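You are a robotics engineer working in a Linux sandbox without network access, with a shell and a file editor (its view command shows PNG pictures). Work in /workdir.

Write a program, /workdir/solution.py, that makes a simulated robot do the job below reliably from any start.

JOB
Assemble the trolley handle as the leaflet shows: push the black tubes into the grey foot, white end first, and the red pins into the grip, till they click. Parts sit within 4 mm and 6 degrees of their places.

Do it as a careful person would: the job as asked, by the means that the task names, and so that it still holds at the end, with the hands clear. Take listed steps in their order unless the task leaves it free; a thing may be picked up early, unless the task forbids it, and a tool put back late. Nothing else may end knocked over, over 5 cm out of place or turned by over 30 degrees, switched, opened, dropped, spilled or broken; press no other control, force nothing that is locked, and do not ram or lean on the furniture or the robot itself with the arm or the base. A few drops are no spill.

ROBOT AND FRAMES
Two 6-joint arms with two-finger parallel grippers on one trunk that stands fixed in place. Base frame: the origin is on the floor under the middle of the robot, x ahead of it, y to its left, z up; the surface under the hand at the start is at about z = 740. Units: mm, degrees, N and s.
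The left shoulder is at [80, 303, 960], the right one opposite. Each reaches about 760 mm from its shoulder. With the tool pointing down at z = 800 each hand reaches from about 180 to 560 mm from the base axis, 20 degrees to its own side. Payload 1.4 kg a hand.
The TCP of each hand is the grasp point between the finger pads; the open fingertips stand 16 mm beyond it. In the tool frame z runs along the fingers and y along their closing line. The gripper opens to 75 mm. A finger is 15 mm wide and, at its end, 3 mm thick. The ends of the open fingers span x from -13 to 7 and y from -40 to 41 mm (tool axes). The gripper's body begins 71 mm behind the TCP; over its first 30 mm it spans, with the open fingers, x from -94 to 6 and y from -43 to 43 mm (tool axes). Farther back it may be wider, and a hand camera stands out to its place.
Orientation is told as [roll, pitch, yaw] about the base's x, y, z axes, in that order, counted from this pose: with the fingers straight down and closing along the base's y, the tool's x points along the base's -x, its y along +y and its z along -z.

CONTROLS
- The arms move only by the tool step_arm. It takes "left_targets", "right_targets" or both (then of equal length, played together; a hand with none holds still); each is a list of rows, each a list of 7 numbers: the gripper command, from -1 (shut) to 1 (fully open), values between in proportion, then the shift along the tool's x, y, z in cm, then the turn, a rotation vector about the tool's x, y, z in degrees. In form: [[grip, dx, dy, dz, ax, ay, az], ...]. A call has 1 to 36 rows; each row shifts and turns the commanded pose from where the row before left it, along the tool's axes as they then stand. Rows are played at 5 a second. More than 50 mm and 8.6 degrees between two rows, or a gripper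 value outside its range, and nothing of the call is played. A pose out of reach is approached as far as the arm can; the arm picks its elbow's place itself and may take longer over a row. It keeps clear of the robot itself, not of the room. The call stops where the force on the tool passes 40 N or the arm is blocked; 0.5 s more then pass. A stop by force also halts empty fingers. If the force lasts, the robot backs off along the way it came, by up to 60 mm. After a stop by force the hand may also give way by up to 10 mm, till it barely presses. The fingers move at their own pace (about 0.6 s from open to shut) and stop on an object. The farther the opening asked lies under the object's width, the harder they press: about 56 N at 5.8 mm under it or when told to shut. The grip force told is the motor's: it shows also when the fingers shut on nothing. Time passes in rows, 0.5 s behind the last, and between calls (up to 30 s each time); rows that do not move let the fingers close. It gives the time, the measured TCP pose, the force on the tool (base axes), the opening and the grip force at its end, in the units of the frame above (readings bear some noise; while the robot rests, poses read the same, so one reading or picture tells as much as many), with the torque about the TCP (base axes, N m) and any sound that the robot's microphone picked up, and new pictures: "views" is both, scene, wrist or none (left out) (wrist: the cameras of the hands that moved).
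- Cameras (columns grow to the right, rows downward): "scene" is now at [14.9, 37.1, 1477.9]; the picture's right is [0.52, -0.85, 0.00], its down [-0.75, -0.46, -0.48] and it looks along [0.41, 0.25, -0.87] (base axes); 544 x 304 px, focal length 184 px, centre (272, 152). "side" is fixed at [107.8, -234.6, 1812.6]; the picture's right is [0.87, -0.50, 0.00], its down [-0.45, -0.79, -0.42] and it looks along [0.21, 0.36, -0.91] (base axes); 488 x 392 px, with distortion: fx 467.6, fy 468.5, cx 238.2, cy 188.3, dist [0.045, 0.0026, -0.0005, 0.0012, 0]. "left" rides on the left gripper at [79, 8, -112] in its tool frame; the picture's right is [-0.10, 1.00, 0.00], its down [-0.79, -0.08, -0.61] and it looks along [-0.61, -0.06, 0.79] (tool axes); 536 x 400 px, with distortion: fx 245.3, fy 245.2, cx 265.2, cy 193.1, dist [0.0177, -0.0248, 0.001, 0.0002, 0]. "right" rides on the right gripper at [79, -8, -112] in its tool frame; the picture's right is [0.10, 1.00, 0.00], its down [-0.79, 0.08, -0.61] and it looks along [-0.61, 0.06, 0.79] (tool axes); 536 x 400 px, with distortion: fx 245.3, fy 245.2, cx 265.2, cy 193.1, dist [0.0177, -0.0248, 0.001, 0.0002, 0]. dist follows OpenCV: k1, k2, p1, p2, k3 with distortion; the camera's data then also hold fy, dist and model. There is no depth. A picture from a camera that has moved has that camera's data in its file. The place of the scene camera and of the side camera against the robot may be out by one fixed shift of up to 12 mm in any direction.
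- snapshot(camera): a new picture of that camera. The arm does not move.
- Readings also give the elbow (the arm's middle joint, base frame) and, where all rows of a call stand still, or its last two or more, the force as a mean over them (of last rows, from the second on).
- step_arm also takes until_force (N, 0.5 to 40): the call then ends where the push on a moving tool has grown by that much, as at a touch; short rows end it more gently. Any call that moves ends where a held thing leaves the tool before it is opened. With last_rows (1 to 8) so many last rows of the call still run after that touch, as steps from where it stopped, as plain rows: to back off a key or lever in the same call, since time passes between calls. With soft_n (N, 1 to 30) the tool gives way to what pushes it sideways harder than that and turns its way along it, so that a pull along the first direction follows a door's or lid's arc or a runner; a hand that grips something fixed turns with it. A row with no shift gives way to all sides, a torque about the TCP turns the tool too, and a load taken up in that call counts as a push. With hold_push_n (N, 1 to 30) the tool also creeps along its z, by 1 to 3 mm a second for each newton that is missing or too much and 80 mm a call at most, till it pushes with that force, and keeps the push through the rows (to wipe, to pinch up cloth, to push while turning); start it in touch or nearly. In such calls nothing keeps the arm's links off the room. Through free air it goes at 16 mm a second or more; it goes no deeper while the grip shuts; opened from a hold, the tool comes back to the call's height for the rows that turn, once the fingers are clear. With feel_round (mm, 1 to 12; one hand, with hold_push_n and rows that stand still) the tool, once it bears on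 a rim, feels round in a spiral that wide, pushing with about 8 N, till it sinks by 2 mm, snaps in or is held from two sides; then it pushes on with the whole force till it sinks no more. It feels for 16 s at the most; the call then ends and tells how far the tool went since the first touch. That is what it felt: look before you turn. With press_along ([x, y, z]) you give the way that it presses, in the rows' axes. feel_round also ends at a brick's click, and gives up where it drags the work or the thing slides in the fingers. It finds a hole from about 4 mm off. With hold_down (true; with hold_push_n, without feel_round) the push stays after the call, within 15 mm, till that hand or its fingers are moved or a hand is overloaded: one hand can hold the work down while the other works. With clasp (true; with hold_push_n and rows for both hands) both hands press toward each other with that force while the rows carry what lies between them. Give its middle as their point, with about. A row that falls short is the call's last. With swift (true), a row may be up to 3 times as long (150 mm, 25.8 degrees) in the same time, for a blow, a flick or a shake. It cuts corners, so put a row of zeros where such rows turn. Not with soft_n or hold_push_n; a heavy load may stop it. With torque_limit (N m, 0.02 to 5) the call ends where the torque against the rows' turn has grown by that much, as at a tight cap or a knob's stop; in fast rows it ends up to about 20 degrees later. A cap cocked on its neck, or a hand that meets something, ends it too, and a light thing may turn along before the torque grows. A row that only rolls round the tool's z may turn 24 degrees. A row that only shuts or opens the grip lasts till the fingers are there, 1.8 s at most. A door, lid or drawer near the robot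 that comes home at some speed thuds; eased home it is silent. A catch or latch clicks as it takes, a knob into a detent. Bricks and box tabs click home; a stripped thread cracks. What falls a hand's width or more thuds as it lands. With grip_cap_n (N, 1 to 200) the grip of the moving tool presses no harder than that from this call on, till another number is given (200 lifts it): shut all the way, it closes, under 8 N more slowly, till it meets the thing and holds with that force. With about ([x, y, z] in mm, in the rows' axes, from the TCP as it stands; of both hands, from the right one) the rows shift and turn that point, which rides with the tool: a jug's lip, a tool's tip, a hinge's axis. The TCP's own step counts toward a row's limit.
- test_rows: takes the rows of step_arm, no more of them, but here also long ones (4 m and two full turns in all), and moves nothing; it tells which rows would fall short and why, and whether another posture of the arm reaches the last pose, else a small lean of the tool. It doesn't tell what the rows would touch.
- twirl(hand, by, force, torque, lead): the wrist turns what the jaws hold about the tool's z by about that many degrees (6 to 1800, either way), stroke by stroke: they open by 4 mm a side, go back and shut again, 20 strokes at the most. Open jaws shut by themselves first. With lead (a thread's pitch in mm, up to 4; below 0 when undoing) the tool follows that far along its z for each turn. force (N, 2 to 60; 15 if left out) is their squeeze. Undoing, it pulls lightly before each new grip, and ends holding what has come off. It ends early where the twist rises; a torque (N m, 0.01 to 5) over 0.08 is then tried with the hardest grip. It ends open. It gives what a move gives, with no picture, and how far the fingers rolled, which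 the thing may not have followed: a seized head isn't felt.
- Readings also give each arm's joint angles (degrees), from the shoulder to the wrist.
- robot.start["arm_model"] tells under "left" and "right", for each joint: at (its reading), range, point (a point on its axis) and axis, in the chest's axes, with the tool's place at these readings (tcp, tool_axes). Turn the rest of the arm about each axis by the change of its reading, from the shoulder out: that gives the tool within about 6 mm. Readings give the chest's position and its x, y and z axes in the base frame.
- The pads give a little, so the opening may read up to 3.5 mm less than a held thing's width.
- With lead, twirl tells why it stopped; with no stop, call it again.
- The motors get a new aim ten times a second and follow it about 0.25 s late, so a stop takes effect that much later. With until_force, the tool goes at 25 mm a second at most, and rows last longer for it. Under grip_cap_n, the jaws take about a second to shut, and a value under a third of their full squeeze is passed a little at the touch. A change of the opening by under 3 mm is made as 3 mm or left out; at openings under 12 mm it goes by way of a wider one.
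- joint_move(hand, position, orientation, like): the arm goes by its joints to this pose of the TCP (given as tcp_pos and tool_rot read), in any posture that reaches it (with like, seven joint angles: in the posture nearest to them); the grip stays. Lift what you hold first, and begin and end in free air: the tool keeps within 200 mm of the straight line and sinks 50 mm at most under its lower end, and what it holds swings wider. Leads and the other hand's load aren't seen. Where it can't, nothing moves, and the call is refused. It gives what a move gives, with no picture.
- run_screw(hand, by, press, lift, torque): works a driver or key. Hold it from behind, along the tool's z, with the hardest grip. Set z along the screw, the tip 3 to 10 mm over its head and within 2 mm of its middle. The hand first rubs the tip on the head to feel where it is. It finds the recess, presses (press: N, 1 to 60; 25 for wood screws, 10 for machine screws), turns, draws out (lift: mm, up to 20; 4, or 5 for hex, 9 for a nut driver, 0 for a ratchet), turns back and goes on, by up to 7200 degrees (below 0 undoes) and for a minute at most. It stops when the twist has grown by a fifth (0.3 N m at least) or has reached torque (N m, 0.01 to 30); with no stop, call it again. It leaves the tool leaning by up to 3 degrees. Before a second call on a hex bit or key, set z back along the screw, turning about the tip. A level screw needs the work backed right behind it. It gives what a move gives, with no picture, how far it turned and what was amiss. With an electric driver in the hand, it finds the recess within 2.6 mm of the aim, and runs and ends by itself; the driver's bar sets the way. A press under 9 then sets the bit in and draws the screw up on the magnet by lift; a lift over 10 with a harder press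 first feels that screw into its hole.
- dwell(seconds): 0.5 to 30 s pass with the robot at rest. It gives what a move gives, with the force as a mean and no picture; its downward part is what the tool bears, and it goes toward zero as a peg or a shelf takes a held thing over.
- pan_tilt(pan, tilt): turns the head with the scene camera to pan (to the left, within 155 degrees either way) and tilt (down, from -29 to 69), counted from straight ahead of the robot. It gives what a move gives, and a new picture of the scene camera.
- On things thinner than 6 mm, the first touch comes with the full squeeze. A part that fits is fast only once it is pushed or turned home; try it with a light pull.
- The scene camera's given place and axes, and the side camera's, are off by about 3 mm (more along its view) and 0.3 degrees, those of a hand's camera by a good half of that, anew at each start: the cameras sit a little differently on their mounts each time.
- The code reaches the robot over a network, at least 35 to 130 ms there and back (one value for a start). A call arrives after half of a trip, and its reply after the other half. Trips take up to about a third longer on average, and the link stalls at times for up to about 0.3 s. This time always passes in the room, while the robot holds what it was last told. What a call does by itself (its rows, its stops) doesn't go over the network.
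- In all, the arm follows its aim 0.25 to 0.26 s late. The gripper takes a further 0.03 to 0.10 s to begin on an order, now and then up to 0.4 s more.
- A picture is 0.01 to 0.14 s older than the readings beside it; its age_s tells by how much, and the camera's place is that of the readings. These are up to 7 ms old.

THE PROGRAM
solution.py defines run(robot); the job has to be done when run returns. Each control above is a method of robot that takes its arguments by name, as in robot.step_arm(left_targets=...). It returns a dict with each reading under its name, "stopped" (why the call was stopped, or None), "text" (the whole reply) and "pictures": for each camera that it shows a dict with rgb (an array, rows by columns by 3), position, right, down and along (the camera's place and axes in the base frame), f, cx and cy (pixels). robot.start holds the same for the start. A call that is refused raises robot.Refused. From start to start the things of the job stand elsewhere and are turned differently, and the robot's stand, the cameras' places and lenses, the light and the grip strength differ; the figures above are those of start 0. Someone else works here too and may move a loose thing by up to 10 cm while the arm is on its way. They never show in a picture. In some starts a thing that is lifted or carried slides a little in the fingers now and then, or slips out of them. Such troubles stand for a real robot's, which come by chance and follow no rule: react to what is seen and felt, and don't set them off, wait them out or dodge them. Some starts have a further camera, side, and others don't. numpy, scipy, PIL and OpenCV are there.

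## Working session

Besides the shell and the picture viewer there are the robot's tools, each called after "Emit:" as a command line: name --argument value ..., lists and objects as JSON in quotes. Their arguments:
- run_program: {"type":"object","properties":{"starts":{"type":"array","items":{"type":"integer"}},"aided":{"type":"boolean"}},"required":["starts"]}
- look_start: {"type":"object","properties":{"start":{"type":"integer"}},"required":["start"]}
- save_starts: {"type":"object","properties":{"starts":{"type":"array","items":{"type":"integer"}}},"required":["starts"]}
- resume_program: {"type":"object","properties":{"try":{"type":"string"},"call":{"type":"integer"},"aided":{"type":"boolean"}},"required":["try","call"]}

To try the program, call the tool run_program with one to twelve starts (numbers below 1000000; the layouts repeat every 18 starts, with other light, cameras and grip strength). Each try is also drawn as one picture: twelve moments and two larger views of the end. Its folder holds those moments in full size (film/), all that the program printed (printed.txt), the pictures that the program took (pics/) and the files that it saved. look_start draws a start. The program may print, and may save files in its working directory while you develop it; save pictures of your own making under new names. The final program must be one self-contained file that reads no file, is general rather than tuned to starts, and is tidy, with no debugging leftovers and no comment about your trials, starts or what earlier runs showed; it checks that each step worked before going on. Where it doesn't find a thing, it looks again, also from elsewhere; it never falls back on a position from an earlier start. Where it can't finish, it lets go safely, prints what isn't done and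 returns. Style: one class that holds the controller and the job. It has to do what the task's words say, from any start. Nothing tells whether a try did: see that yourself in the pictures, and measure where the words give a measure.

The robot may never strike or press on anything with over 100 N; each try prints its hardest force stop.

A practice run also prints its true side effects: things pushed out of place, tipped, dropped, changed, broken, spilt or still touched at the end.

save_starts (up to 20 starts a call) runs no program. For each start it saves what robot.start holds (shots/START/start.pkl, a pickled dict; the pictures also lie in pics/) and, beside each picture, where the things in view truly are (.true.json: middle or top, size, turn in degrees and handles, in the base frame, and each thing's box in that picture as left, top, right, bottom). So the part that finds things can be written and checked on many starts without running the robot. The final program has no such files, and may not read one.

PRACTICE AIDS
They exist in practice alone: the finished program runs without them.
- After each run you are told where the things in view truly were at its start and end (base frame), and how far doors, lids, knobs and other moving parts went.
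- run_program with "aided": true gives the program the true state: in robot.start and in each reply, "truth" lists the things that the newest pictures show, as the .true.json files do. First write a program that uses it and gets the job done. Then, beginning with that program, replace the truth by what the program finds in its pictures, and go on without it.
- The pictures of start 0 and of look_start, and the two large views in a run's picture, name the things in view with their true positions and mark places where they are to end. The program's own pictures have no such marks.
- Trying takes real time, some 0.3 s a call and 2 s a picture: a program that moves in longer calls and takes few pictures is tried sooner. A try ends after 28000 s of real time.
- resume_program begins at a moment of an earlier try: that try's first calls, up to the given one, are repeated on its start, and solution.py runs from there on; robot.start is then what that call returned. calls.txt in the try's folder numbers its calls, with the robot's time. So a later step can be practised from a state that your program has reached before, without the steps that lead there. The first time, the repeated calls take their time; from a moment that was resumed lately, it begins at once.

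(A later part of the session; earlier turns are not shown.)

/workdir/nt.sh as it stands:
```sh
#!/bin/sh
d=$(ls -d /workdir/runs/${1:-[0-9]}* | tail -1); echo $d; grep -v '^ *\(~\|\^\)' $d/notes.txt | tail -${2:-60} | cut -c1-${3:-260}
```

```bash
cd /workdir && cat src/e_see.py; cat dev/harness.py tmp/main.py dev/common.py dev/sub.py
```

```text
    # ---- seeing

    def robot_solids(self, own=None):
        """The robot and tall fixtures as (solids, pose, margin); the arm that carries the camera is not in its view."""
        solids = [(faces_of([BASE_PLATE] + [solid for solid in self.fixtures or [] if own and np.ptp(solid[:, 2]) > 200]), np.eye(4), 10.0)]
        for hand in HANDS:
            arm = self.frames[hand]
            solids.append((faces_of(finger_solids(arm.width) + PALM), self.pose(hand), 1.5 if hand == own else 3.0))
            if hand != own:
                solids.append((faces_of(arm_solids(hand, arm.true_q)), self.pose(hand + ' base') @ inv(arm_base(hand)), 5.0))
        return solids

    def prepare(self, camera_name):
        view = make_view(self.reply['pictures'][camera_name])
        view.hand = camera_name if camera_name in HANDS else None
        view.robot, view.clock = self.robot_solids(view.hand), self.reply['clock']
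        back = inv(self.camera(view))
        view.covered = np.zeros(view.rgb.shape[:2], np.uint8)
        for body, T, _ in view.robot:
            paint(view, body.solids, back @ T, view.covered)
        patch = prism(outline_of(cv2.findNonZero(self.table)), 0) if self.table.any() else block((280, 560), (-300, 200), [TABLE])
        read_colours(view, (paint(view, [patch], back) > 0) & (view.covered == 0))
        self.views[camera_name] = view
        return view

    def camera(self, view):
        return self.pose(view.hand + ' eye') if view.hand else view.pose

    def painted(self, view, names):
        canvas, back = view.covered.copy(), inv(self.camera(view))
        for name in names:
            paint(view, self.frames[name].shape.bulk.solids, back @ self.pose(name), canvas)
        return canvas

    def in_the_way(self, view, but=()):
        back = inv(self.camera(view))
        things = [(self.frames[name].shape.bulk, self.pose(name), 0.7) for name in self.known() if name not in but]
        return [(body, back @ T, margin) for body, T, margin in view.robot + things]

    def align_camera(self, view, names):
        """Lay several things on the picture as one, where each alone could be taken for its neighbour."""
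        eye, clouds = view.hand + ' eye', []
        anchor = min(names, key=lambda name: np.linalg.norm(self.pose(name, eye)[:3, 3]))
        T = self.pose(anchor, eye)
        for name in names:
            edges = visible_edges(view, self.frames[name].shape, self.pose(name, eye), self.in_the_way(view, [name]))
            if edges is not None:
                clouds.append((apply(self.pose(name, anchor), edges.point), edges.normal, edges.border, edges.length))
        if not clouds:
            return
        edges = NS(**dict(zip(('point', 'normal', 'border', 'length'), map(np.concatenate, zip(*clouds)))))
        across = np.einsum('nk,nkj->nj', edges.normal, pixel_rates(view, T, edges.point))
        spread = self.spread(anchor, eye) + 0.01 * np.eye(6)
        if edges.length.sum() > 150 and np.einsum('ni,ij,nj->n', across, spread, across).mean() > 9:
            twist = search_pose(view, self.shapes['foot'], T, edges, 1.5 * spread)
            information = across.T @ (across * edges.length[:, None]) / edges.length.sum() / 3
            self.fuse(self.rates(anchor, eye), information, information @ twist)

    def fit(self, view, name, T=None, doubt=np.zeros(6)):
        eye = view.hand + ' eye'
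        spread = 2 * self.spread(name, eye) + np.diag(np.square([0.1, 0.1, 0.1, 0.03, 0.03, 0.03]) + np.square(doubt))
        clutter = grown(self.painted(view, [other for other in self.known() if other != name]), 2)
        return fit_pose(view, self.frames[name].shape, self.pose(name, eye) if T is None else T, spread, self.in_the_way(view, [name]), clutter)

    def measure(self, view, name):
        """Fit one thing to a hand's picture and take the result in. Tells whether it agreed, or None where too little shows."""
        thing, fit = self.frames[name], self.fit(view, name)
        if fit is None or fit.seen < (25 if thing.shape.colour == 'red' else 70):
            return None
        if fit.agreement < (0.8 if self.loose(name) else 0.6):
            thing.missed = view.clock
            return False
        floor = np.diag(np.square([0.2, 0.2, 0.2, 0.1, 0.2, 0.1]))
        soften = np.linalg.inv(4 * np.eye(6) + fit.information @ floor)
        self.fuse(self.rates(name, view.hand + ' eye'), soften @ fit.information, soften @ fit.pull)
        thing.seen = view.clock
        if thing.parent is None:
            self.check_facing(view, name, fit)
        return True

    def check_facing(self, view, name, fit):
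        """Weigh whether a nearly symmetric part lies as thought or turned end for end."""
        thing = self.frames[name]
        T = self.pose(name, view.hand + ' eye') if view.hand else inv(view.pose) @ self.pose(name)
        if kind_of(name) == 'outer':
            for end in (1, -1):
                pixels = project(view, apply(T, block([0], end * np.arange(96, 128.0), [8.5])))
                shown = lookup((view.covered == 0).astype(np.float32), pixels) > 0.9
                white = (shown & (lookup(view.light, pixels) > 0.12) & (lookup(view.warmth, pixels) > 0.5)).any()
                thing.facing += end * (1.5 if white else -0.8 * shown.all()) * (2 if view.hand else 1)
        elif not self.loose(name):
            thing.facing = 2 * self.pose(name)[:3, 1] @ self.site[:3, 1]
        elif kind_of(name) in ('foot', 'bezel') and fit and fit.length > 350 and thing.facing < 6:
            rival = self.fit(view, name, T @ turn('z', 180), [1, 2, 0, 0, 0, 0.5])
            thing.facing += (fit.support - rival.support) * fit.length / 30 if rival else 0
        if thing.facing < -1:
            self.lay(name, self.pose(name) @ turn('z', 180), 6, 2)
            thing.facing = -thing.facing
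        thing.facing = min(thing.facing, 6)

    def study(self, hand, first=()):
        """Take in all that the newest picture of a hand shows."""
        view = self.prepare(hand)
        eye = hand + ' eye'
        near = sorted((np.linalg.norm(self.pose(name, eye)[:3, 3]), name) for name in self.known())
        near = [name for distance, name in near if distance < 520 and name not in first]
        groups = {}
        for name in list(first) + near:
            if kind_of(name) != 'pin':
                groups.setdefault(None if self.loose(name) else self.root(name), []).append(name)
        for names in groups.values():
            if len(names) > 1:
                self.align_camera(view, names)
        for name in sorted(list(first) + near, key=lambda name: kind_of(name) == 'pin'):
            if self.measure(view, name) is False and self.frames[name].parent is None:
                self.refind(view, name)
        return view

    def usable(self, view, names):
        """The pixels in which the named things are to be sought: on the table, and not explained by anything else."""
        back = inv(self.camera(view))
        off_table = paint(view, [prism(outline_of(cv2.findNonZero(self.table)), 0)], back) == 0
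        others = [name for name in self.known() if self.root(name) not in names and self.frames[name].seen >= self.frames[name].missed]
        return grown(off_table | self.painted(view, others), 4 if view.hand else 1) == 0

    def refind(self, view, name):
        """Seek a thing anywhere in a hand's picture; keep its old pose unless the new one is borne out."""
        thing = self.frames[name]
        before = thing.T, self.P.copy(), thing.facing
        for score, T in find_shape(view, self.camera(view), thing.shape, self.usable(view, [name]))[:2]:
            if score < 0.5:
                break
            if thing.T is not None and len(thing.shape.boxes) == 1 and T[:3, 1] @ thing.T[:3, 1] < 0:
                T = T @ turn('z', 180)
            self.lay(name, T, 4, 10 if thing.shape.colour == 'red' else 2)
            thing.facing = 0.0
            if self.measure(view, name):
                return True
            thing.T, self.P, thing.facing = before[0], before[1].copy(), before[2]
        return False

    def note_mat(self, view):
        """Add what a picture shows of the mat to the known extent of the table."""
        bare = (view.mat > 0.8) & (np.abs(view.warmth) < 0.3) & (view.covered == 0)
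        bare = top_view(view, self.camera(view), cv2.erode(bare.astype(np.uint8), np.ones((3, 3))), 0) > 0.9
        if view.hand:
            bare &= np.linalg.norm(GRID - self.camera(view)[:2, 3], axis=2) < 350
        bare = cv2.morphologyEx(bare.astype(np.uint8), cv2.MORPH_OPEN, np.ones((7, 7)))
        _, labels, stats, _ = cv2.connectedComponentsWithStats(grown(self.mat | bare, 10))
        self.mat = (self.mat | bare) & (labels == 1 + stats[1:, cv2.CC_STAT_AREA].argmax())
        self.table = cv2.fillConvexPoly(np.zeros_like(self.mat), cv2.convexHull(cv2.findNonZero(self.mat)), 1)

    def read_scene(self, names):
        """Set the named things where the head's picture shows them."""
        view = self.prepare('scene')
        self.note_mat(view)
        usable, found = self.usable(view, names), []
        for kind in {kind_of(name) for name in names}:
            least = 0.2 if kind == 'pin' else 0.52
            found += [(score, kind, T) for score, T in find_shape(view, view.pose, self.shapes[kind], usable) if score > least]
        taken, names = np.zeros_like(self.table), list(names)
        for _, kind, T in sorted(found, key=lambda item: -item[0]):
            area = footprint(self.shapes[kind], T, np.zeros_like(taken))
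            name = next((name for name in names if kind_of(name) == kind), None)
            if name and (area & taken).sum() < 0.2 * area.sum():
                names.remove(name)
                taken |= area
                self.lay(name, T, 6, 12 if kind == 'pin' else 2)
                self.frames[name].facing, self.frames[name].seen, self.frames[name].missed = 0.0, -1.0, -1.0
                self.check_facing(view, name, None)
        if self.fixtures is None:
            self.note_fixtures(view)
            self.note_walls()

    def note_fixtures(self, view):
        """Whatever else stands on the table, as upright prisms round what it hides of the mat."""
        strange = top_view(view, view.pose, (view.mat < 0.3) & (grown(self.painted(view, self.known()), 3) == 0), 0) > 0.9
        strange = cv2.morphologyEx(strange & cv2.erode(self.table, np.ones((5, 5))), cv2.MORPH_OPEN, np.ones((13, 13)))
        self.fixtures = [prism(outline_of(blob), 270 if cv2.contourArea(blob) * CELL ** 2 > 25000 else 70)
                         for blob in cv2.findContours(strange, cv2.RETR_EXTERNAL, cv2.CHAIN_APPROX_SIMPLE)[0]]

    def note_walls(self):
        """The bench stands in a corner: walls rise behind its far and left edges, and furniture adjoins its right one."""
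        middle, size, yaw = cv2.minAreaRect(outline_of(cv2.findNonZero(self.table)).astype(np.float32))
        yaw += 90 * (size[0] > size[1])
        bench = flat(*middle, TABLE, yaw + 180 * (turn('z', yaw)[:2, 0] @ middle < 0))
        depth, width = min(size) / 2, max(size) / 2
        self.walls = [apply(bench, block(*box)) for box in (((depth, depth + 200), (-1500, 1500), (0, 800)),
                                                            ((-1500, 1500), (width, width + 200), (0, 800)),
                                                            ((-depth, depth), (-width - 200, -width), (0, 100)))]


# ================= practice harness (not part of the final program)
import pickle, time, traceback, os, sys
np.set_printoptions(precision=1, suppress=True, linewidth=220)
KIND = {'handle foot': 'foot', 'guide bezel': 'bezel', 'hand grip': 'grip', 'outer tube': 'outer', 'inner tube': 'inner', 'lock pin': 'pin', 'pin block': 'block'}
class Spy:
    Refused = Exception
    def __init__(s, robot, n=0):
        s.robot, s.n, s.start, s.log = robot, n, robot.start, []
        s.Refused = getattr(robot, 'Refused', Exception)
        s.keep('start', {}, robot.start)
    def keep(s, name, kw, r):
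        s.log.append((s.n, name, kw, {**r, 'pictures': {k: {a: b for a, b in p.items() if a != 'rgb'} for k, p in r.get('pictures', {}).items()}}))
    def __getattr__(s, name):
        def call(**kw):
            r = getattr(s.robot, name)(**kw); s.n += 1; s.keep(name, kw, r); return r
        return call
LOG = []
def note(*a):
    LOG.append(' '.join(str(x) for x in a))
def state_of(a):
    st = {k: v for k, v in vars(a).items() if k not in ('robot', 'views', 'shapes', 'frames', 'reply', 'finger_skin', 'arm_skin')}
    st['frames'] = {k: {x: y for x, y in vars(f).items() if x != 'shape'} for k, f in a.frames.items()}
    return st
def restore(a, st):
    st = pickle.loads(pickle.dumps(st))
    for k, f in st.pop('frames').items(): vars(a.frames[k]).update(f)
    vars(a).update(st)
def checkpoint(a, tag):
    pickle.dump((a.robot.n, state_of(a)), open(f'ck_{tag}.pkl', 'wb')); note('CK', tag, 'call', a.robot.n, 't', a.reply['clock'])
def truth_of(a, name):
    T = a.pose(name); c = [t for t in a.reply.get('truth', []) if KIND.get(t['name']) == kind_of(name)]
    return min(c, key=lambda t: np.linalg.norm(np.array(t['centre']) - T[:3, 3])) if c else None
def tell(a, *names):
    out = ''
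    for n in names:
        t = truth_of(a, n); T = a.pose(n)
        out += f" | {n} est {T[:3, 3]} y{yaw_of(T):.1f}" + (f" true {t['centre']} y{t['yaw']} t{t.get('tilt')} z{t['foot_top_z']}" if t else '')
    return out
def traced(cls, names):
    for n in names:
        def wrapit(f, n):
            def g(self, *args, **kw):
                note(f'[{self.robot.n} {self.reply["clock"]:.0f}s]', n, *[x for x in args if isinstance(x, (str, int, float))])
                return f(self, *args, **kw)
            return g
        if hasattr(cls, n): setattr(cls, n, wrapit(getattr(cls, n), n))
def drive(robot, body, ck=None):
    n, st = pickle.load(open(ck, 'rb')) if ck else (0, None)
    spy = Spy(robot, n); t0 = time.process_time()
    if ck:
        first = dict(robot.start, pictures={})
        a = Assembler(NS(start=first)); a.robot = spy; restore(a, st); a.take(first)
    else:
        a = Assembler(spy)
    try:
        body(a)
    except Exception:
        tb = traceback.extract_tb(sys.exc_info()[2]); print('EXC', repr(sys.exc_info()[1]), ' > '.join(f'{f.name}:{f.lineno}' for f in tb if f.name != 'g'))
    note('cpu', round(time.process_time() - t0))
    checkpoint(a, 'end')
    pickle.dump(spy.log, open('log.pkl', 'wb')); open('notes.txt', 'w').write('\n'.join(LOG) + '\n')
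def status(a, name, x, tag=''):
    r = a.reply; rel = to_twist(inv(a.seat(name, x)) @ a.pose(name)); extra = [l for l in r['text'].split('\n') if 'click' in l or 'sound' in l or 'heard' in l]
    note(tag, f'[{a.robot.n}]', 'off', a.offset(name, x), 'rot', rel[3:], 'FR', r['right_ft_force'], 'FL', r['left_ft_force'], 'w', r['left_gripper_width'], r['right_gripper_width'], *extra)
def truth_rel(a, name, x):
    f, t = truth_of(a, 'foot'), truth_of(a, name)
    if f and t:
        d = apply(inv(flat(*f['centre'], f['yaw'])), t['centre']); s = a.spread(name, 'foot')
        note('     true', d, 'yaw', t['yaw'], f['yaw'], 'z', t['foot_top_z'], f['foot_top_z'], 'est', a.pose(name, 'foot')[:3, 3], 'sd', np.sqrt(np.diag(s)).round(2).tolist())
_print = print
def print(*a):
    note('PRINT', *a); _print(*a)
traced(Assembler, ['survey', 'search', 'grasp', 'release', 'shift_part', 'overview', 'fetch', 'recover', 'join', 'engage', 'slide', 'push_home', 'snap_home'])
class Dbg:
    def shove(a, name, x, gap, force, *r):
        d = _shove(a, name, x, gap, force, *r); status(a, name, x, f'shove {gap:.0f} {force}'); return d
    def press(a, T, line, stroke, force, *r):
        _press(a, T, line, stroke, force, *r)
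        if r: note(f'press [{a.robot.n}]', force, 'skew', r[0] * 100, 'stroke %.1f' % stroke, 'tips', apply(inv(line) @ a.pose('right'), (0, 0, 16)), 'SNAP' * a.snapped)
    def watch(a, name):
        _watch(a, name); truth_rel(a, name, 0)
    def review(a, name):
        g = _review(a, name); note('review', name, round(g, 1)); truth_rel(a, name, 0); return g
_shove, _watch, _press, _review = Assembler.shove, Assembler.watch, Assembler.press, Assembler.review
Assembler.shove, Assembler.watch, Assembler.press, Assembler.review = Dbg.shove, Dbg.watch, Dbg.press, Dbg.review
def body(a):
    if a.site is None:
        a.attempt(a.survey); checkpoint(a, 'survey')
        a.choose_site(); note('site', a.site[:3, 3], yaw_of(a.site))
        a.attempt(a.place_foot); checkpoint(a, 'foot')
    for k, (kind, x) in enumerate(STEPS):
        if not any(a.frames[n].home and a.frames[n].line == x and kind_of(n) == kind for n in PARTS):
            a.attempt(a.fit_next, kind, x); checkpoint(a, f'{k}{kind}')
    a.clear_hands()
def run(robot): drive(robot, body)
import pickle,glob,time,sys,os
os.environ['OMP_NUM_THREADS']='1'
SRC=''.join(open(f).read() for f in sorted(glob.glob('/workdir/src/*.py')))+open('/workdir/dev/harness.py').read()
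open('/workdir/tmp/SRC.py','w').write(SRC)
exec(compile(SRC,'/workdir/tmp/SRC.py','exec'))
def truth_parts(truth):
    out=[]
    for t in truth:
        k=KIND.get(t['name'])
        if k:
            T=flat(t['centre'][0],t['centre'][1],t['centre'][2],t['yaw']+dict(grip=90,block=90,pin=90).get(k,0))
            if k=='grip': T=T@shift(0,1.5,0)
            out.append((k,T))
    return out
def survey_log(s): return pickle.load(open(glob.glob(f'/workdir/runs/00[89]_start{s}/log.pkl')[0],'rb'))
def all_truth(L):
    d={}
    for l in L:
        for t in l.get('truth',[]): d[(t['name'],round(t['centre'][0]/8),round(t['centre'][1]/8))]=t
    return truth_parts(d.values())
def compare(a,tr,show=True):
    pairs=[]
    for n in a.known():
        T=a.pose(n); c=[TT for k,TT in tr if k==kind_of(n)]
        if c: pairs.append((n,T,min(c,key=lambda TT:np.linalg.norm(TT[:2,3]-T[:2,3]))))
    good=[p for p in pairs if a.frames[p[0]].seen>=0] or pairs
    A=np.array([p[1][:2,3] for p in good]);B=np.array([p[2][:2,3] for p in good]); ca,cb=A.mean(0),B.mean(0)
    z=((B-cb)@[1,1j]*np.conj((A-ca)@[1,1j])).sum(); G=flat(*cb,0,np.degrees(np.angle(z)))@shift(*-ca,0)
    o=f'gauge {(cb-ca).round(0)} {np.degrees(np.angle(z)):.1f} |'
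    for n,T,TT in pairs:
        e=to_twist(inv(TT)@G@T); yw=wrap(yaw_of(G@T)-yaw_of(TT),180 if kind_of(n) in('inner','block') else 360)
        o+=f" {n[:2]}{'' if a.frames[n].seen>=0 else '?'}{'!' if a.frames[n].missed>a.frames[n].seen else ''} {np.linalg.norm(e[:2]):.1f}/{yw:.0f}"
    return o+' missing '+str([n for n in THINGS if n not in a.known()])*(len(a.known())<10)
def overlay(a,view,scale=2,gamma=0.7,names=None):
    im=cv2.resize((255*(view.rgb[...,::-1]/255)**gamma).astype(np.uint8),None,fx=scale,fy=scale,interpolation=cv2.INTER_CUBIC)
    for n in names or a.known():
        e=visible_edges(view,a.frames[n].shape,inv(a.camera(view))@a.pose(n),a.in_the_way(view,[n]))
        if e is None: continue
        ok=a.frames[n].seen==view.clock
        for u,b in zip(e.pixel,e.border): cv2.circle(im,tuple((((u+0.5)*scale-0.5)*8).astype(int)),5,((0,255,255) if b else (0,160,0)) if ok else (0,0,255),-1,cv2.LINE_AA,3)
    return im[::-1,::-1] if view.hand else im
def load(run,tag='end',cls=None):
    d=glob.glob(f'/workdir/runs/{run}*')[0] if not run.startswith('/') else run
    n,st=pickle.load(open(f'{d}/ck_{tag}.pkl','rb')); L=pickle.load(open(f'{d}/log.pkl','rb'))
    r=[l[3] for l in L if l[0]<=n and 'clock' in l[3]][-1]; r=dict(r,pictures={})
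    a=(cls or Assembler)(NS(start=r)); restore(a,st); a.reply=r; a.log=L
    return a
class Done(BaseException): pass
class Replay:
    """plays back the logged replies of a run, with its pictures"""
    Refused=Exception
    def __init__(s,run,stop=10**9):
        from PIL import Image
        s.d=glob.glob(f'/workdir/runs/{run}')[0]; s.L=pickle.load(open(f'{s.d}/log.pkl','rb')); s.i=0; s.stop=stop; s.n=s.L[0][0]; s.files={}
        for cam in ('left','right','scene','side'):
            idx=[i for i,l in enumerate(s.L) if cam in l[3].get('pictures',{})]; fs=sorted(glob.glob(f'{s.d}/pics/*_{cam}.png'),key=lambda f:int(f.split('/')[-1].split('_')[0]))
            for i,f in zip(idx[::-1],fs[::-1]): s.files[i,cam]=f
        s.start=s.get(0)
    def get(s,i):
        r=s.L[i][3]
        return {**r,'pictures':{c:{**p,'rgb':cv2.imread(s.files[i,c])[...,::-1].copy()} for c,p in r.get('pictures',{}).items() if (i,c) in s.files}}
    def __getattr__(s,name):
        def call(**kw):
            s.i+=1
            if s.i>=len(s.L) or s.L[s.i][0]>s.stop: raise Done()
            if s.L[s.i][1]!=name: print('replay diverged at',s.L[s.i][0],name,s.L[s.i][1]); raise Done()
            s.n=s.L[s.i][0]
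            return s.get(s.i)
        return call
def replay(run,stop=10**9,hook=None):
    """run that try's own solution.py on its logged replies; hook(ns) may patch it first. Gives the namespace, with the controller as A"""
    R=Replay(run,stop); ns={}; src=open(f'{R.d}/solution.py').read(); exec(compile(src,f'{R.d}/solution.py','exec'),ns)
    init=ns['Assembler'].__init__
    def keep(a,robot): ns['A']=a; init(a,robot)
    ns['Assembler'].__init__=keep; ns['checkpoint']=lambda *a:None; ns['R']=R
    if hook: hook(ns)
    cwd=os.getcwd(); os.makedirs('/tmp/rp',exist_ok=True); os.chdir('/tmp/rp')
    try: ns['run'](R)
    except Done: pass
    os.chdir(cwd); return ns
def sub(f,a,b,n=1):
    f=f if '/' in f else [g for g in __import__('glob').glob('/workdir/src/*.py') if g.split('/')[-1].startswith(f)][0]
    s=open(f).read(); assert s.count(a)>=1,(f,a); assert n==0 or s.count(a)==n,(f,a,s.count(a)); open(f,'w').write(s.replace(a,b))
```

```bash
cd /workdir && cp -r src tmp/src_027 && ./nt.sh 027_start5 70 200; cat tmp/rw.py tmp/rv.py
```

```text
/workdir/runs/027_start5
     true [   1.5 -314.4    2. ] yaw -93.0 -3.0 z [740.0, 769.0] [740.0, 766.0] est [   1.1 -314.8    3. ] sd [0.32, 0.33, 0.46, 0.3, 0.31, 0.16]
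     true [   0.5 -314.4    2. ] yaw -93.0 -3.0 z [740.0, 769.0] [740.0, 766.0] est [   0.1 -314.4    3.1] sd [0.32, 0.32, 0.45, 0.29, 0.29, 0.15]
     true [   0.5 -314.4    1. ] yaw -93.0 -3.0 z [740.0, 769.0] [740.0, 766.0] est [  -0.6 -314.6    3.3] sd [0.31, 0.3, 0.44, 0.28, 0.28, 0.14]
     true [  -0.5 -314.5    1. ] yaw -93.0 -3.0 z [740.0, 769.0] [740.0, 766.0] est [  -0.8 -314.6    3.4] sd [0.31, 0.3, 0.44, 0.27, 0.28, 0.14]
shove 26 0 [973] off [-1.6 31.8  1.5] rot [-1.4 -0.1  0.1] FR [-0.6, -2.9, 12.0] FL [-0.1, 0.9, 18.1] w 35.3 32.5
     true [  -0.6 -313.5    0. ] yaw -93.0 -3.0 z [740.0, 767.0] [740.0, 766.0] est [  -1.  -314.2    2.3] sd [0.32, 0.31, 0.46, 0.28, 0.32, 0.15]
shove 35 0 [975] off [-0.2 33.2  3.3] rot [ 0.1 -0.2 -0. ] FR [2.0, 1.8, 9.0] FL [0.0, 0.8, 18.2] w 35.3 32.5
PRINT Trouble: the grip does not find its way in
[975 1353s] recover
[984 1363s] release right
[988 1369s] release left
[991 1374s] search
[991 1374s] join grip 0
[991 1374s] fetch grip
[993 1376s] grasp right grip
[1010 1395s] grasp left foot
[1027 1417s] engage grip 0
     true [   0.  -325.4    5. ] yaw -93.0 -3.0 z [744.0, 772.0] [740.0, 766.0] est [  -1.  -325.1    6.1] sd [0.35, 0.33, 0.48, 0.32, 0.28, 0.16]
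     true [   0.5 -315.4    1. ] yaw -93.0 -3.0 z [740.0, 767.0] [740.0, 766.0] est [  -0.1 -314.8    2. ] sd [0.32, 0.32, 0.45, 0.32, 0.28, 0.15]
shove 26 0 [1032] off [ 1.3 25.8  1.6] rot [-0.2  0.2  0.1] FR [-1.7, -0.7, 0.8] FL [-1.6, 1.3, 16.8] w 35.3 32.5
shove 21 0.3 [1033] off [-0.7 21.5  1.1] rot [-0.4  0.3  0.2] FR [0.0, -1.2, 1.3] FL [-2.3, 1.2, 16.0] w 35.3 32.5
shove 15 0.8 [1034] off [-1.  14.   1.3] rot [-0.2  0.1  0.1] FR [0.6, -0.2, 1.5] FL [-0.4, 1.0, 17.6] w 35.3 32.5
     true [  -0.4 -298.4    0. ] yaw -93.0 -3.0 z [740.0, 767.0] [740.0, 766.0] est [  -0.8 -297.2    1.9] sd [0.33, 0.33, 0.47, 0.35, 0.32, 0.17]
[1035 1429s] slide grip 0 2
shove 2 1.5 [1036] off [2.2 1.6 2.7] rot [-0.2 -0.2 -0.1] FR [-1.1, -1.3, 3.7] FL [-0.3, 2.1, 18.8] w 35.3 32.5
[1036 1432s] push_home grip 0
shove -0 4 [1037] off [ 1.6 -0.1  2.3] rot [-0.4 -0.1 -0.2] FR [0.1, 0.8, 0.8] FL [0.1, 2.3, 17.6] w 35.3 32.5
shove -2 7 [1038] off [ 0.8 -0.2  2. ] rot [-0.4 -0.1 -0. ] FR [-1.0, -0.6, 2.3] FL [-1.5, 0.9, 16.6] w 35.3 32.5
[1038 1437s] release right
[1041 1442s] release left
review grip -1.0
     true [  -0.2 -282.4    0. ] yaw -93.0 -3.0 z [740.0, 766.0] [740.0, 766.0] est [   0.2 -281.2    0.1] sd [0.23, 0.42, 0.26, 0.14, 0.25, 0.12]
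CK 5grip call 1047 t 1450.2
[1047 1450s] join pin 1 65.0
[1047 1450s] fetch pin 1
[1047 1450s] shift_part left pin 1
[1049 1456s] grasp left pin 1
PRINT Trouble: the pin 1 has shifted in the fingers
[1067 1478s] recover
[1077 1490s] release left
[1081 1495s] search
[1081 1495s] join pin 1 65.0
[1081 1495s] fetch pin 1
[1081 1495s] shift_part left pin 1
[1081 1495s] grasp left pin 1
PRINT Trouble: the pin 1 has moved
[1089 1504s] recover
[1089 1504s] release left
[1091 1508s] search
[1097 1520s] overview
[1103 1534s] join pin 1 65.0
[1103 1534s] fetch pin 1
[1103 1534s] shift_part left pin 1
[1105 1540s] grasp left pin 1
PRINT Trouble: the pin 1 has moved
[1114 1552s] recover
[1114 1552s] release left
[1116 1556s] search
[1121 1568s] join pin 1 65.0
[1121 1568s] fetch pin 1
[1121 1568s] shift_part left pin 1
[1123 1574s] grasp left pin 1
PRINT Trouble: the pin 1 has shifted in the fingers
[1138 1595s] recover
PRINT Trouble: the pin 1 has shifted in the fingers
[1142 1598s] recover
PRINT Trouble: the pin 1 has shifted in the fingers
PRINT EXC Trouble('the pin 1 has shifted in the fingers') drive:1824 > body:1861 > attempt:1742 > recover:1752 > let_go:1383 > lay_down:1363 > check_hold:1313
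cpu 111
CK end call 1146 t 1601.7
exec(open('/workdir/dev/common.py').read())
# usage: rw.py run hand name scale half n1 n2 ...: replays and draws crops round a thing right after the studies at these calls
run,hand0,name,scale,half=sys.argv[1],sys.argv[2],sys.argv[3],float(sys.argv[4]),int(sys.argv[5]); calls=list(map(int,sys.argv[6:])); ims={}
def hook(ns):
    A=ns['Assembler']; st=A.study; ft=A.fit; last={}
    def fit(a,view,n,*k,**kw):
        r=ft(a,view,n,*k,**kw)
        if ns['R'].n in calls and view.hand==hand0 and r and (n==name or '*' in os.environ.get('ALL','')): print(ns['R'].n,n,'tw',r.twist,'seen %.0f len %.0f agr %.2f sup %.2f'%(r.seen,r.length,r.agreement,r.support))
        return r
    def g(a,hand,first=()):
        v=st(a,hand,first)
        if ns['R'].n in calls and hand==hand0:
            im=overlay(a,v,scale); e=visible_edges(v,a.frames[name].shape,inv(a.camera(v))@a.pose(name),a.in_the_way(v,[name]))
            c=e.pixel.mean(0) if e is not None else project(v,(inv(a.camera(v))@a.pose(name))[:3,3]); c=((v.size-1-c)*scale).astype(int)
            ims[ns['R'].n]=np.pad(im,((half,half),(half,half),(0,0)))[max(c[1],0):max(c[1],0)+2*half,max(c[0],0):max(c[0],0)+2*half]
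            print(ns['R'].n,'rel',{n[:2]+n[-1]:a.pose(n,'foot')[:3,3].round(1).tolist() for n in a.members('foot')[1:]})
        return v
    A.study=g; A.fit=fit; ns['print']=lambda *a:None
ns=replay(run,max(calls),hook)
cv2.imwrite('/workdir/tmp/v.png',np.hstack([i for i in ims.values() if i.shape[0]==2*half]))
exec(open('/workdir/dev/common.py').read())
# usage: rv.py run from to [names]: replays, prints each fit from..to, draws the last views
run,lo,hi=sys.argv[1],int(sys.argv[2]),int(sys.argv[3]); only=sys.argv[4].split(',') if len(sys.argv)>4 else None
def hook(ns):
    A=ns['Assembler']; m=A.measure; ft=A.fit; last={}
    def fit(a,*k,**kw):
        r=ft(a,*k,**kw); last.setdefault('f',r); return r
    def g(a,view,name):
        last.clear(); b=a.pose(name,'foot') if 'foot' in a.known() else np.eye(4); r=m(a,view,name); f=last.get('f')
        if ns['R'].n>=lo and f and (not only or kind_of(name) in only): print(ns['R'].n,view.hand,name,r,'tw',f.twist,'seen %.0f len %.0f agr %.2f sup %.2f'%(f.seen,f.length,f.agreement,f.support),'rel',a.pose(name,'foot')[:3,3])
        return r
    A.measure=g; A.fit=fit; ns['print']=lambda *a:None
ns=replay(run,hi,hook); a=ns['A']
cv2.imwrite('/workdir/tmp/v.png',np.hstack([overlay(a,a.views[h],1.5) for h in HANDS if a.views[h].clock>=max(a.views[k].clock for k in HANDS)]))
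```

```bash
cd /workdir && ./nt.sh 027_start3 110 200
```

```text
/workdir/runs/027_start3
shove 35 0 [1301] off [ 2.  32.8  5.9] rot [ 0.8  0.3 -0.6] FR [2.1, 1.5, 5.8] FL [1.1, 2.0, 18.1] w 35.5 32.4
     true [   1.5 -315.4    3. ] yaw -94.0 -3.0 z [740.0, 771.0] [740.0, 766.0] est [   2.3 -314.4    5.4] sd [0.33, 0.32, 0.8, 0.31, 0.74, 0.16]
     true [  -1.5 -315.5    2. ] yaw -94.0 -3.0 z [740.0, 771.0] [740.0, 766.0] est [  -0.7 -315.2    5. ] sd [0.33, 0.32, 0.75, 0.3, 0.65, 0.15]
     true [  -2.4 -316.6    2. ] yaw -94.0 -3.0 z [740.0, 770.0] [740.0, 766.0] est [  -1.9 -315.5    4.5] sd [0.32, 0.31, 0.72, 0.29, 0.62, 0.15]
     true [  -3.4 -316.6    2. ] yaw -93.0 -3.0 z [740.0, 770.0] [740.0, 766.0] est [  -2.2 -316.     4.5] sd [0.32, 0.31, 0.71, 0.29, 0.6, 0.15]
shove 26 0 [1326] off [-2.1 33.1  2.3] rot [-1.5  0.9 -0.1] FR [-2.8, -2.9, 10.7] FL [-2.4, 2.2, 17.4] w 35.5 32.4
     true [  -3.4 -316.6    1. ] yaw -94.0 -3.0 z [740.0, 768.0] [740.0, 766.0] est [  -2.1 -315.7    3.5] sd [0.33, 0.32, 0.77, 0.29, 0.71, 0.16]
shove 35 0 [1328] off [-0.7 34.7  3.5] rot [-1.1  0.2 -0.1] FR [1.5, 1.9, 8.1] FL [-2.2, 1.8, 16.7] w 35.5 32.4
PRINT Trouble: the grip does not find its way in
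[1328 1803s] recover
[1334 1810s] release right
[1338 1816s] release left
[1341 1821s] search
[1341 1821s] join grip 0
[1341 1821s] fetch grip
[1343 1824s] grasp right grip
[1360 1844s] grasp left foot
[1373 1863s] engage grip 0
     true [   1.9 -328.7    5. ] yaw -93.0 -4.0 z [744.0, 772.0] [740.0, 766.0] est [  -0.9 -327.1    4.8] sd [0.41, 0.41, 0.46, 0.21, 0.25, 0.16]
     true [   3.1 -316.6    2. ] yaw -93.0 -4.0 z [741.0, 768.0] [740.0, 766.0] est [   0.  -315.1    1.2] sd [0.37, 0.38, 0.42, 0.2, 0.24, 0.15]
shove 26 0 [1378] off [-0.9 27.7 -0.8] rot [ 0.2  0.  -0.2] FR [-3.8, -2.8, 1.2] FL [0.7, -0.5, 16.5] w 35.5 32.4
shove 21 0.3 [1379] off [ 0.1 22.4 -0.6] rot [-0.3  0.3 -0.1] FR [-1.9, -1.0, 1.1] FL [0.2, 0.6, 17.2] w 35.5 32.4
shove 15 0.8 [1380] off [-0.4 15.6 -0.4] rot [-0.3  0.4  0.1] FR [-0.1, -0.5, 0.5] FL [-1.0, -1.4, 16.0] w 35.5 32.4
     true [   1.9 -299.6    0. ] yaw -93.0 -4.0 z [740.0, 766.0] [740.0, 766.0] est [  -0.9 -297.9   -0.2] sd [0.36, 0.37, 0.41, 0.22, 0.26, 0.17]
[1381 1876s] slide grip 0 2
shove 2 1.5 [1382] off [-1.   2.8 -0.7] rot [0.1 0.2 0.1] FR [-1.8, -0.8, -0.6] FL [-1.4, -0.1, 15.1] w 35.5 32.4
[1382 1878s] push_home grip 0
shove 0 4 [1383] off [ 2.1  1.9 -0.6] rot [-0.3  0.3 -0.4] FR [-4.2, -1.5, 1.1] FL [-3.4, 0.9, 16.2] w 35.5 32.4
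shove -0 7 [1384] off [ 0.4  1.9 -0.4] rot [-0.3  0.2 -0.4] FR [-1.7, -1.2, 1.1] FL [-5.6, 0.5, 15.0] w 35.5 32.4
[1384 1883s] release right
[1387 1888s] release left
review grip -0.1
     true [   2.9 -284.5    0. ] yaw -94.0 -4.0 z [740.0, 766.0] [740.0, 766.0] est [   0.  -282.1    0.1] sd [0.26, 0.49, 0.28, 0.14, 0.26, 0.13]
CK 5grip call 1393 t 1897.9
[1393 1898s] join pin 1 65.0
[1393 1898s] fetch pin 1
[1395 1902s] grasp right pin 1
[1413 1933s] engage pin 1 65.0
     true [  70.  -255.7   47. ] yaw -83.0 -4.0 z [784.0, 816.0] [740.0, 766.0] est [  67.7 -255.3   44.8] sd [0.37, 3.0, 1.2, 3.54, 0.49, 0.38]
     true [  69.2 -257.8   36. ] yaw -84.0 -4.0 z [773.0, 805.0] [740.0, 766.0] est [  66.6 -257.9   33.7] sd [0.36, 2.9, 1.18, 3.53, 0.5, 0.39]
     true [  67.2 -257.9   36. ] yaw -84.0 -4.0 z [772.0, 805.0] [740.0, 766.0] est [  65.4 -257.7   32.8] sd [0.37, 2.84, 1.17, 3.53, 0.51, 0.4]
shove 18 0 [1426] off [-2.  25.1 -0.9] rot [-0.2 -0.1  0.5] FR [-2.2, -1.0, 0.2] FL [-0.2, 0.9, 1.0] w 48.5 13.2
     true [  69.1 -256.8   35. ] yaw -84.0 -4.0 z [772.0, 804.0] [740.0, 766.0] est [  67.  -256.8   32.1] sd [0.38, 2.78, 1.17, 3.56, 0.53, 0.42]
shove 28 0 [1428] off [ 0.9 24.4  0.1] rot [-0.   0.  -0.2] FR [1.2, 0.4, -1.0] FL [0.3, 0.6, 0.0] w 48.5 13.2
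     true [  66.2 -258.    34. ] yaw -84.0 -4.0 z [771.0, 804.0] [740.0, 766.0] est [  63.7 -257.9   31.7] sd [0.39, 2.73, 1.17, 3.59, 0.55, 0.44]
     true [  67.2 -257.9   35. ] yaw -84.0 -4.0 z [772.0, 804.0] [740.0, 766.0] est [  65.  -257.5   32.4] sd [0.39, 2.67, 1.16, 3.58, 0.56, 0.45]
shove 18 0 [1433] off [-1.8 24.3 -0.7] rot [-0.2  0.   0.6] FR [-1.4, -0.1, 1.3] FL [0.4, -0.2, -0.2] w 48.5 13.2
     true [  69.1 -256.8   35. ] yaw -84.0 -4.0 z [772.0, 804.0] [740.0, 766.0] est [  66.5 -256.7   31.7] sd [0.39, 2.64, 1.17, 3.61, 0.57, 0.47]
shove 28 0 [1435] off [ 0.  27.2 -0.2] rot [-0.1  0.   0.1] FR [2.7, 0.5, -0.7] FL [1.3, -0.6, -0.6] w 48.5 13.2
     true [  66.1 -257.    37. ] yaw -84.0 -4.0 z [774.0, 806.0] [740.0, 766.0] est [  64.  -257.5   34.4] sd [0.4, 2.6, 1.17, 3.64, 0.59, 0.49]
     true [  68.1 -256.9   38. ] yaw -83.0 -4.0 z [775.0, 807.0] [740.0, 766.0] est [  65.5 -257.1   35.3] sd [0.39, 2.53, 1.16, 3.64, 0.6, 0.51]
     true [  68.2 -257.9   38. ] yaw -83.0 -4.0 z [775.0, 807.0] [740.0, 766.0] est [  65.5 -258.1   34.3] sd [0.39, 2.51, 1.16, 3.63, 0.61, 0.51]
     true [  66.2 -258.    37. ] yaw -83.0 -4.0 z [774.0, 806.0] [740.0, 766.0] est [  63.3 -258.5   33.8] sd [0.39, 2.48, 1.16, 3.63, 0.62, 0.52]
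shove 18 0 [1460] off [-1.2 21.8  0.6] rot [-0.2  0.1  0.4] FR [-1.0, -0.4, 0.8] FL [0.6, 0.7, 0.5] w 48.5 13.2
shove 14 0.3 [1461] off [-2.3 18.2 -0.4] rot [-0.1  0.1  0.5] FR [-0.1, -0.6, 1.4] FL [0.2, 0.2, 0.6] w 48.5 13.2
shove 8 0.8 [1462] off [-2.3 17.7 -2.5] rot [-0.7 -0.1  0.4] FR [-3.9, -0.8, 2.2] FL [-0.9, 0.2, 0.3] w 48.5 13.2
     true [  70.1 -256.7   29. ] yaw -84.0 -4.0 z [766.0, 797.0] [740.0, 766.0] est [  67.5 -256.9   25.6] sd [0.42, 2.47, 1.18, 3.73, 0.65, 0.56]
shove 28 0 [1464] off [ 2.4 22.2 -0. ] rot [-0.3 -0.1 -0.9] FR [0.1, 0.2, -1.4] FL [0.9, 0.4, 1.2] w 48.5 13.2
     true [  65.2 -258.1   32. ] yaw -83.0 -4.0 z [769.0, 801.0] [740.0, 766.0] est [  62.4 -258.1   29.4] sd [0.43, 2.43, 1.19, 3.76, 0.66, 0.58]
     true [  65.1 -257.1   36. ] yaw -83.0 -4.0 z [773.0, 805.0] [740.0, 766.0] est [  62.6 -257.3   32.6] sd [0.42, 2.41, 1.18, 3.75, 0.67, 0.59]
shove 18 0 [1471] off [-0.5 23.7 -1.4] rot [-0.2  0.   0.6] FR [0.4, 0.3, -0.6] FL [-0.1, 0.4, -0.1] w 48.5 13.2
shove 14 0.3 [1472] off [-0.2 18.8 -1.3] rot [-0.1 -0.3  0.8] FR [-4.1, -1.2, -0.1] FL [1.3, 0.0, -0.8] w 48.5 13.2
shove 8 0.8 [1473] off [-1.5 12.9  0.2] rot [-0.1  0.2  0.3] FR [-3.6, -0.5, 0.9] FL [0.3, -0.8, -0.2] w 48.5 13.2
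     true [  67.  -255.9   23. ] yaw -84.0 -4.0 z [760.0, 792.0] [740.0, 766.0] est [  65.1 -256.4   20.3] sd [0.43, 2.36, 1.2, 3.84, 0.7, 0.62]
[1474 2010s] slide pin 1 65.0 5
shove 5 1.5 [1475] off [-1.4 10.9 -0.4] rot [-0.1 -0.4  0.1] FR [-6.4, -0.8, 2.0] FL [-0.1, 0.2, -0.4] w 48.5 13.2
     true [  68.  -255.9   21. ] yaw -83.0 -4.0 z [759.0, 790.0] [740.0, 766.0] est [  65.  -256.5   18.8] sd [0.42, 2.32, 1.2, 3.87, 0.71, 0.64]
shove 5 4.5 [1477] off [-1.   9.2 -0.7] rot [-0.3  0.1  0.2] FR [2.8, -0.2, 0.5] FL [0.7, 0.0, 1.3] w 48.5 13.2
     true [  68.  -255.9   19. ] yaw -83.0 -4.0 z [756.0, 788.0] [740.0, 766.0] est [  65.  -256.5   16.4] sd [0.42, 2.28, 1.2, 3.89, 0.73, 0.65]
[1478 2017s] release right
[1481 2022s] snap_home pin 1 65.0
PRINT Trouble: no way to press the pin 1
[1481 2022s] recover
[1481 2022s] search
[1481 2022s] join pin 1 65.0
review pin 1 11.3
     true [  68.  -255.9   19. ] yaw -84.0 -4.0 z [756.0, 788.0] [740.0, 766.0] est [  64.4 -257.2   19. ] sd [0.28, 0.78, 0.27, 0.15, 0.3, 0.15]
[1487 2034s] snap_home pin 1 65.0
PRINT Trouble: no way to press the pin 1
[1487 2034s] recover
[1487 2034s] search
[1487 2034s] join pin 1 65.0
review pin 1 11.2
     true [  68.  -255.9   19. ] yaw -84.0 -4.0 z [756.0, 788.0] [740.0, 766.0] est [  64.4 -257.2   19. ] sd [0.27, 0.79, 0.26, 0.15, 0.3, 0.15]
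[1490 2037s] snap_home pin 1 65.0
PRINT Trouble: no way to press the pin 1
[1490 2037s] recover
[1490 2037s] search
[1490 2037s] join pin 1 65.0
review pin 1 11.3
     true [  68.  -255.9   19. ] yaw -84.0 -4.0 z [756.0, 788.0] [740.0, 766.0] est [  64.4 -257.1   19.2] sd [0.27, 0.75, 0.25, 0.15, 0.3, 0.15]
[1493 2040s] snap_home pin 1 65.0
PRINT Trouble: no way to press the pin 1
[1493 2040s] recover
[1493 2040s] search
[1493 2040s] join pin 1 65.0
review pin 1 11.4
     true [  68.  -255.9   19. ] yaw -84.0 -4.0 z [756.0, 788.0] [740.0, 766.0] est [  64.4 -257.1   19.4] sd [0.26, 0.76, 0.25, 0.15, 0.3, 0.15]
[1496 2042s] snap_home pin 1 65.0
PRINT Trouble: no way to press the pin 1
[1496 2042s] recover
[1496 2042s] search
[1496 2042s] join pin 1 65.0
review pin 1 11.2
     true [  68.  -255.9   19. ] yaw -84.0 -4.0 z [756.0, 788.0] [740.0, 766.0] est [  64.4 -257.1   19.3] sd [0.26, 0.77, 0.24, 0.15, 0.3, 0.15]
[1499 2044s] snap_home pin 1 65.0
PRINT Trouble: no way to press the pin 1
PRINT EXC Trouble('no way to press the pin 1') drive:1824 > body:1861 > attempt:1743 > fit_next:1760 > join:1723 > snap_home:1639
cpu 141
CK end call 1499 t 2044.4
```

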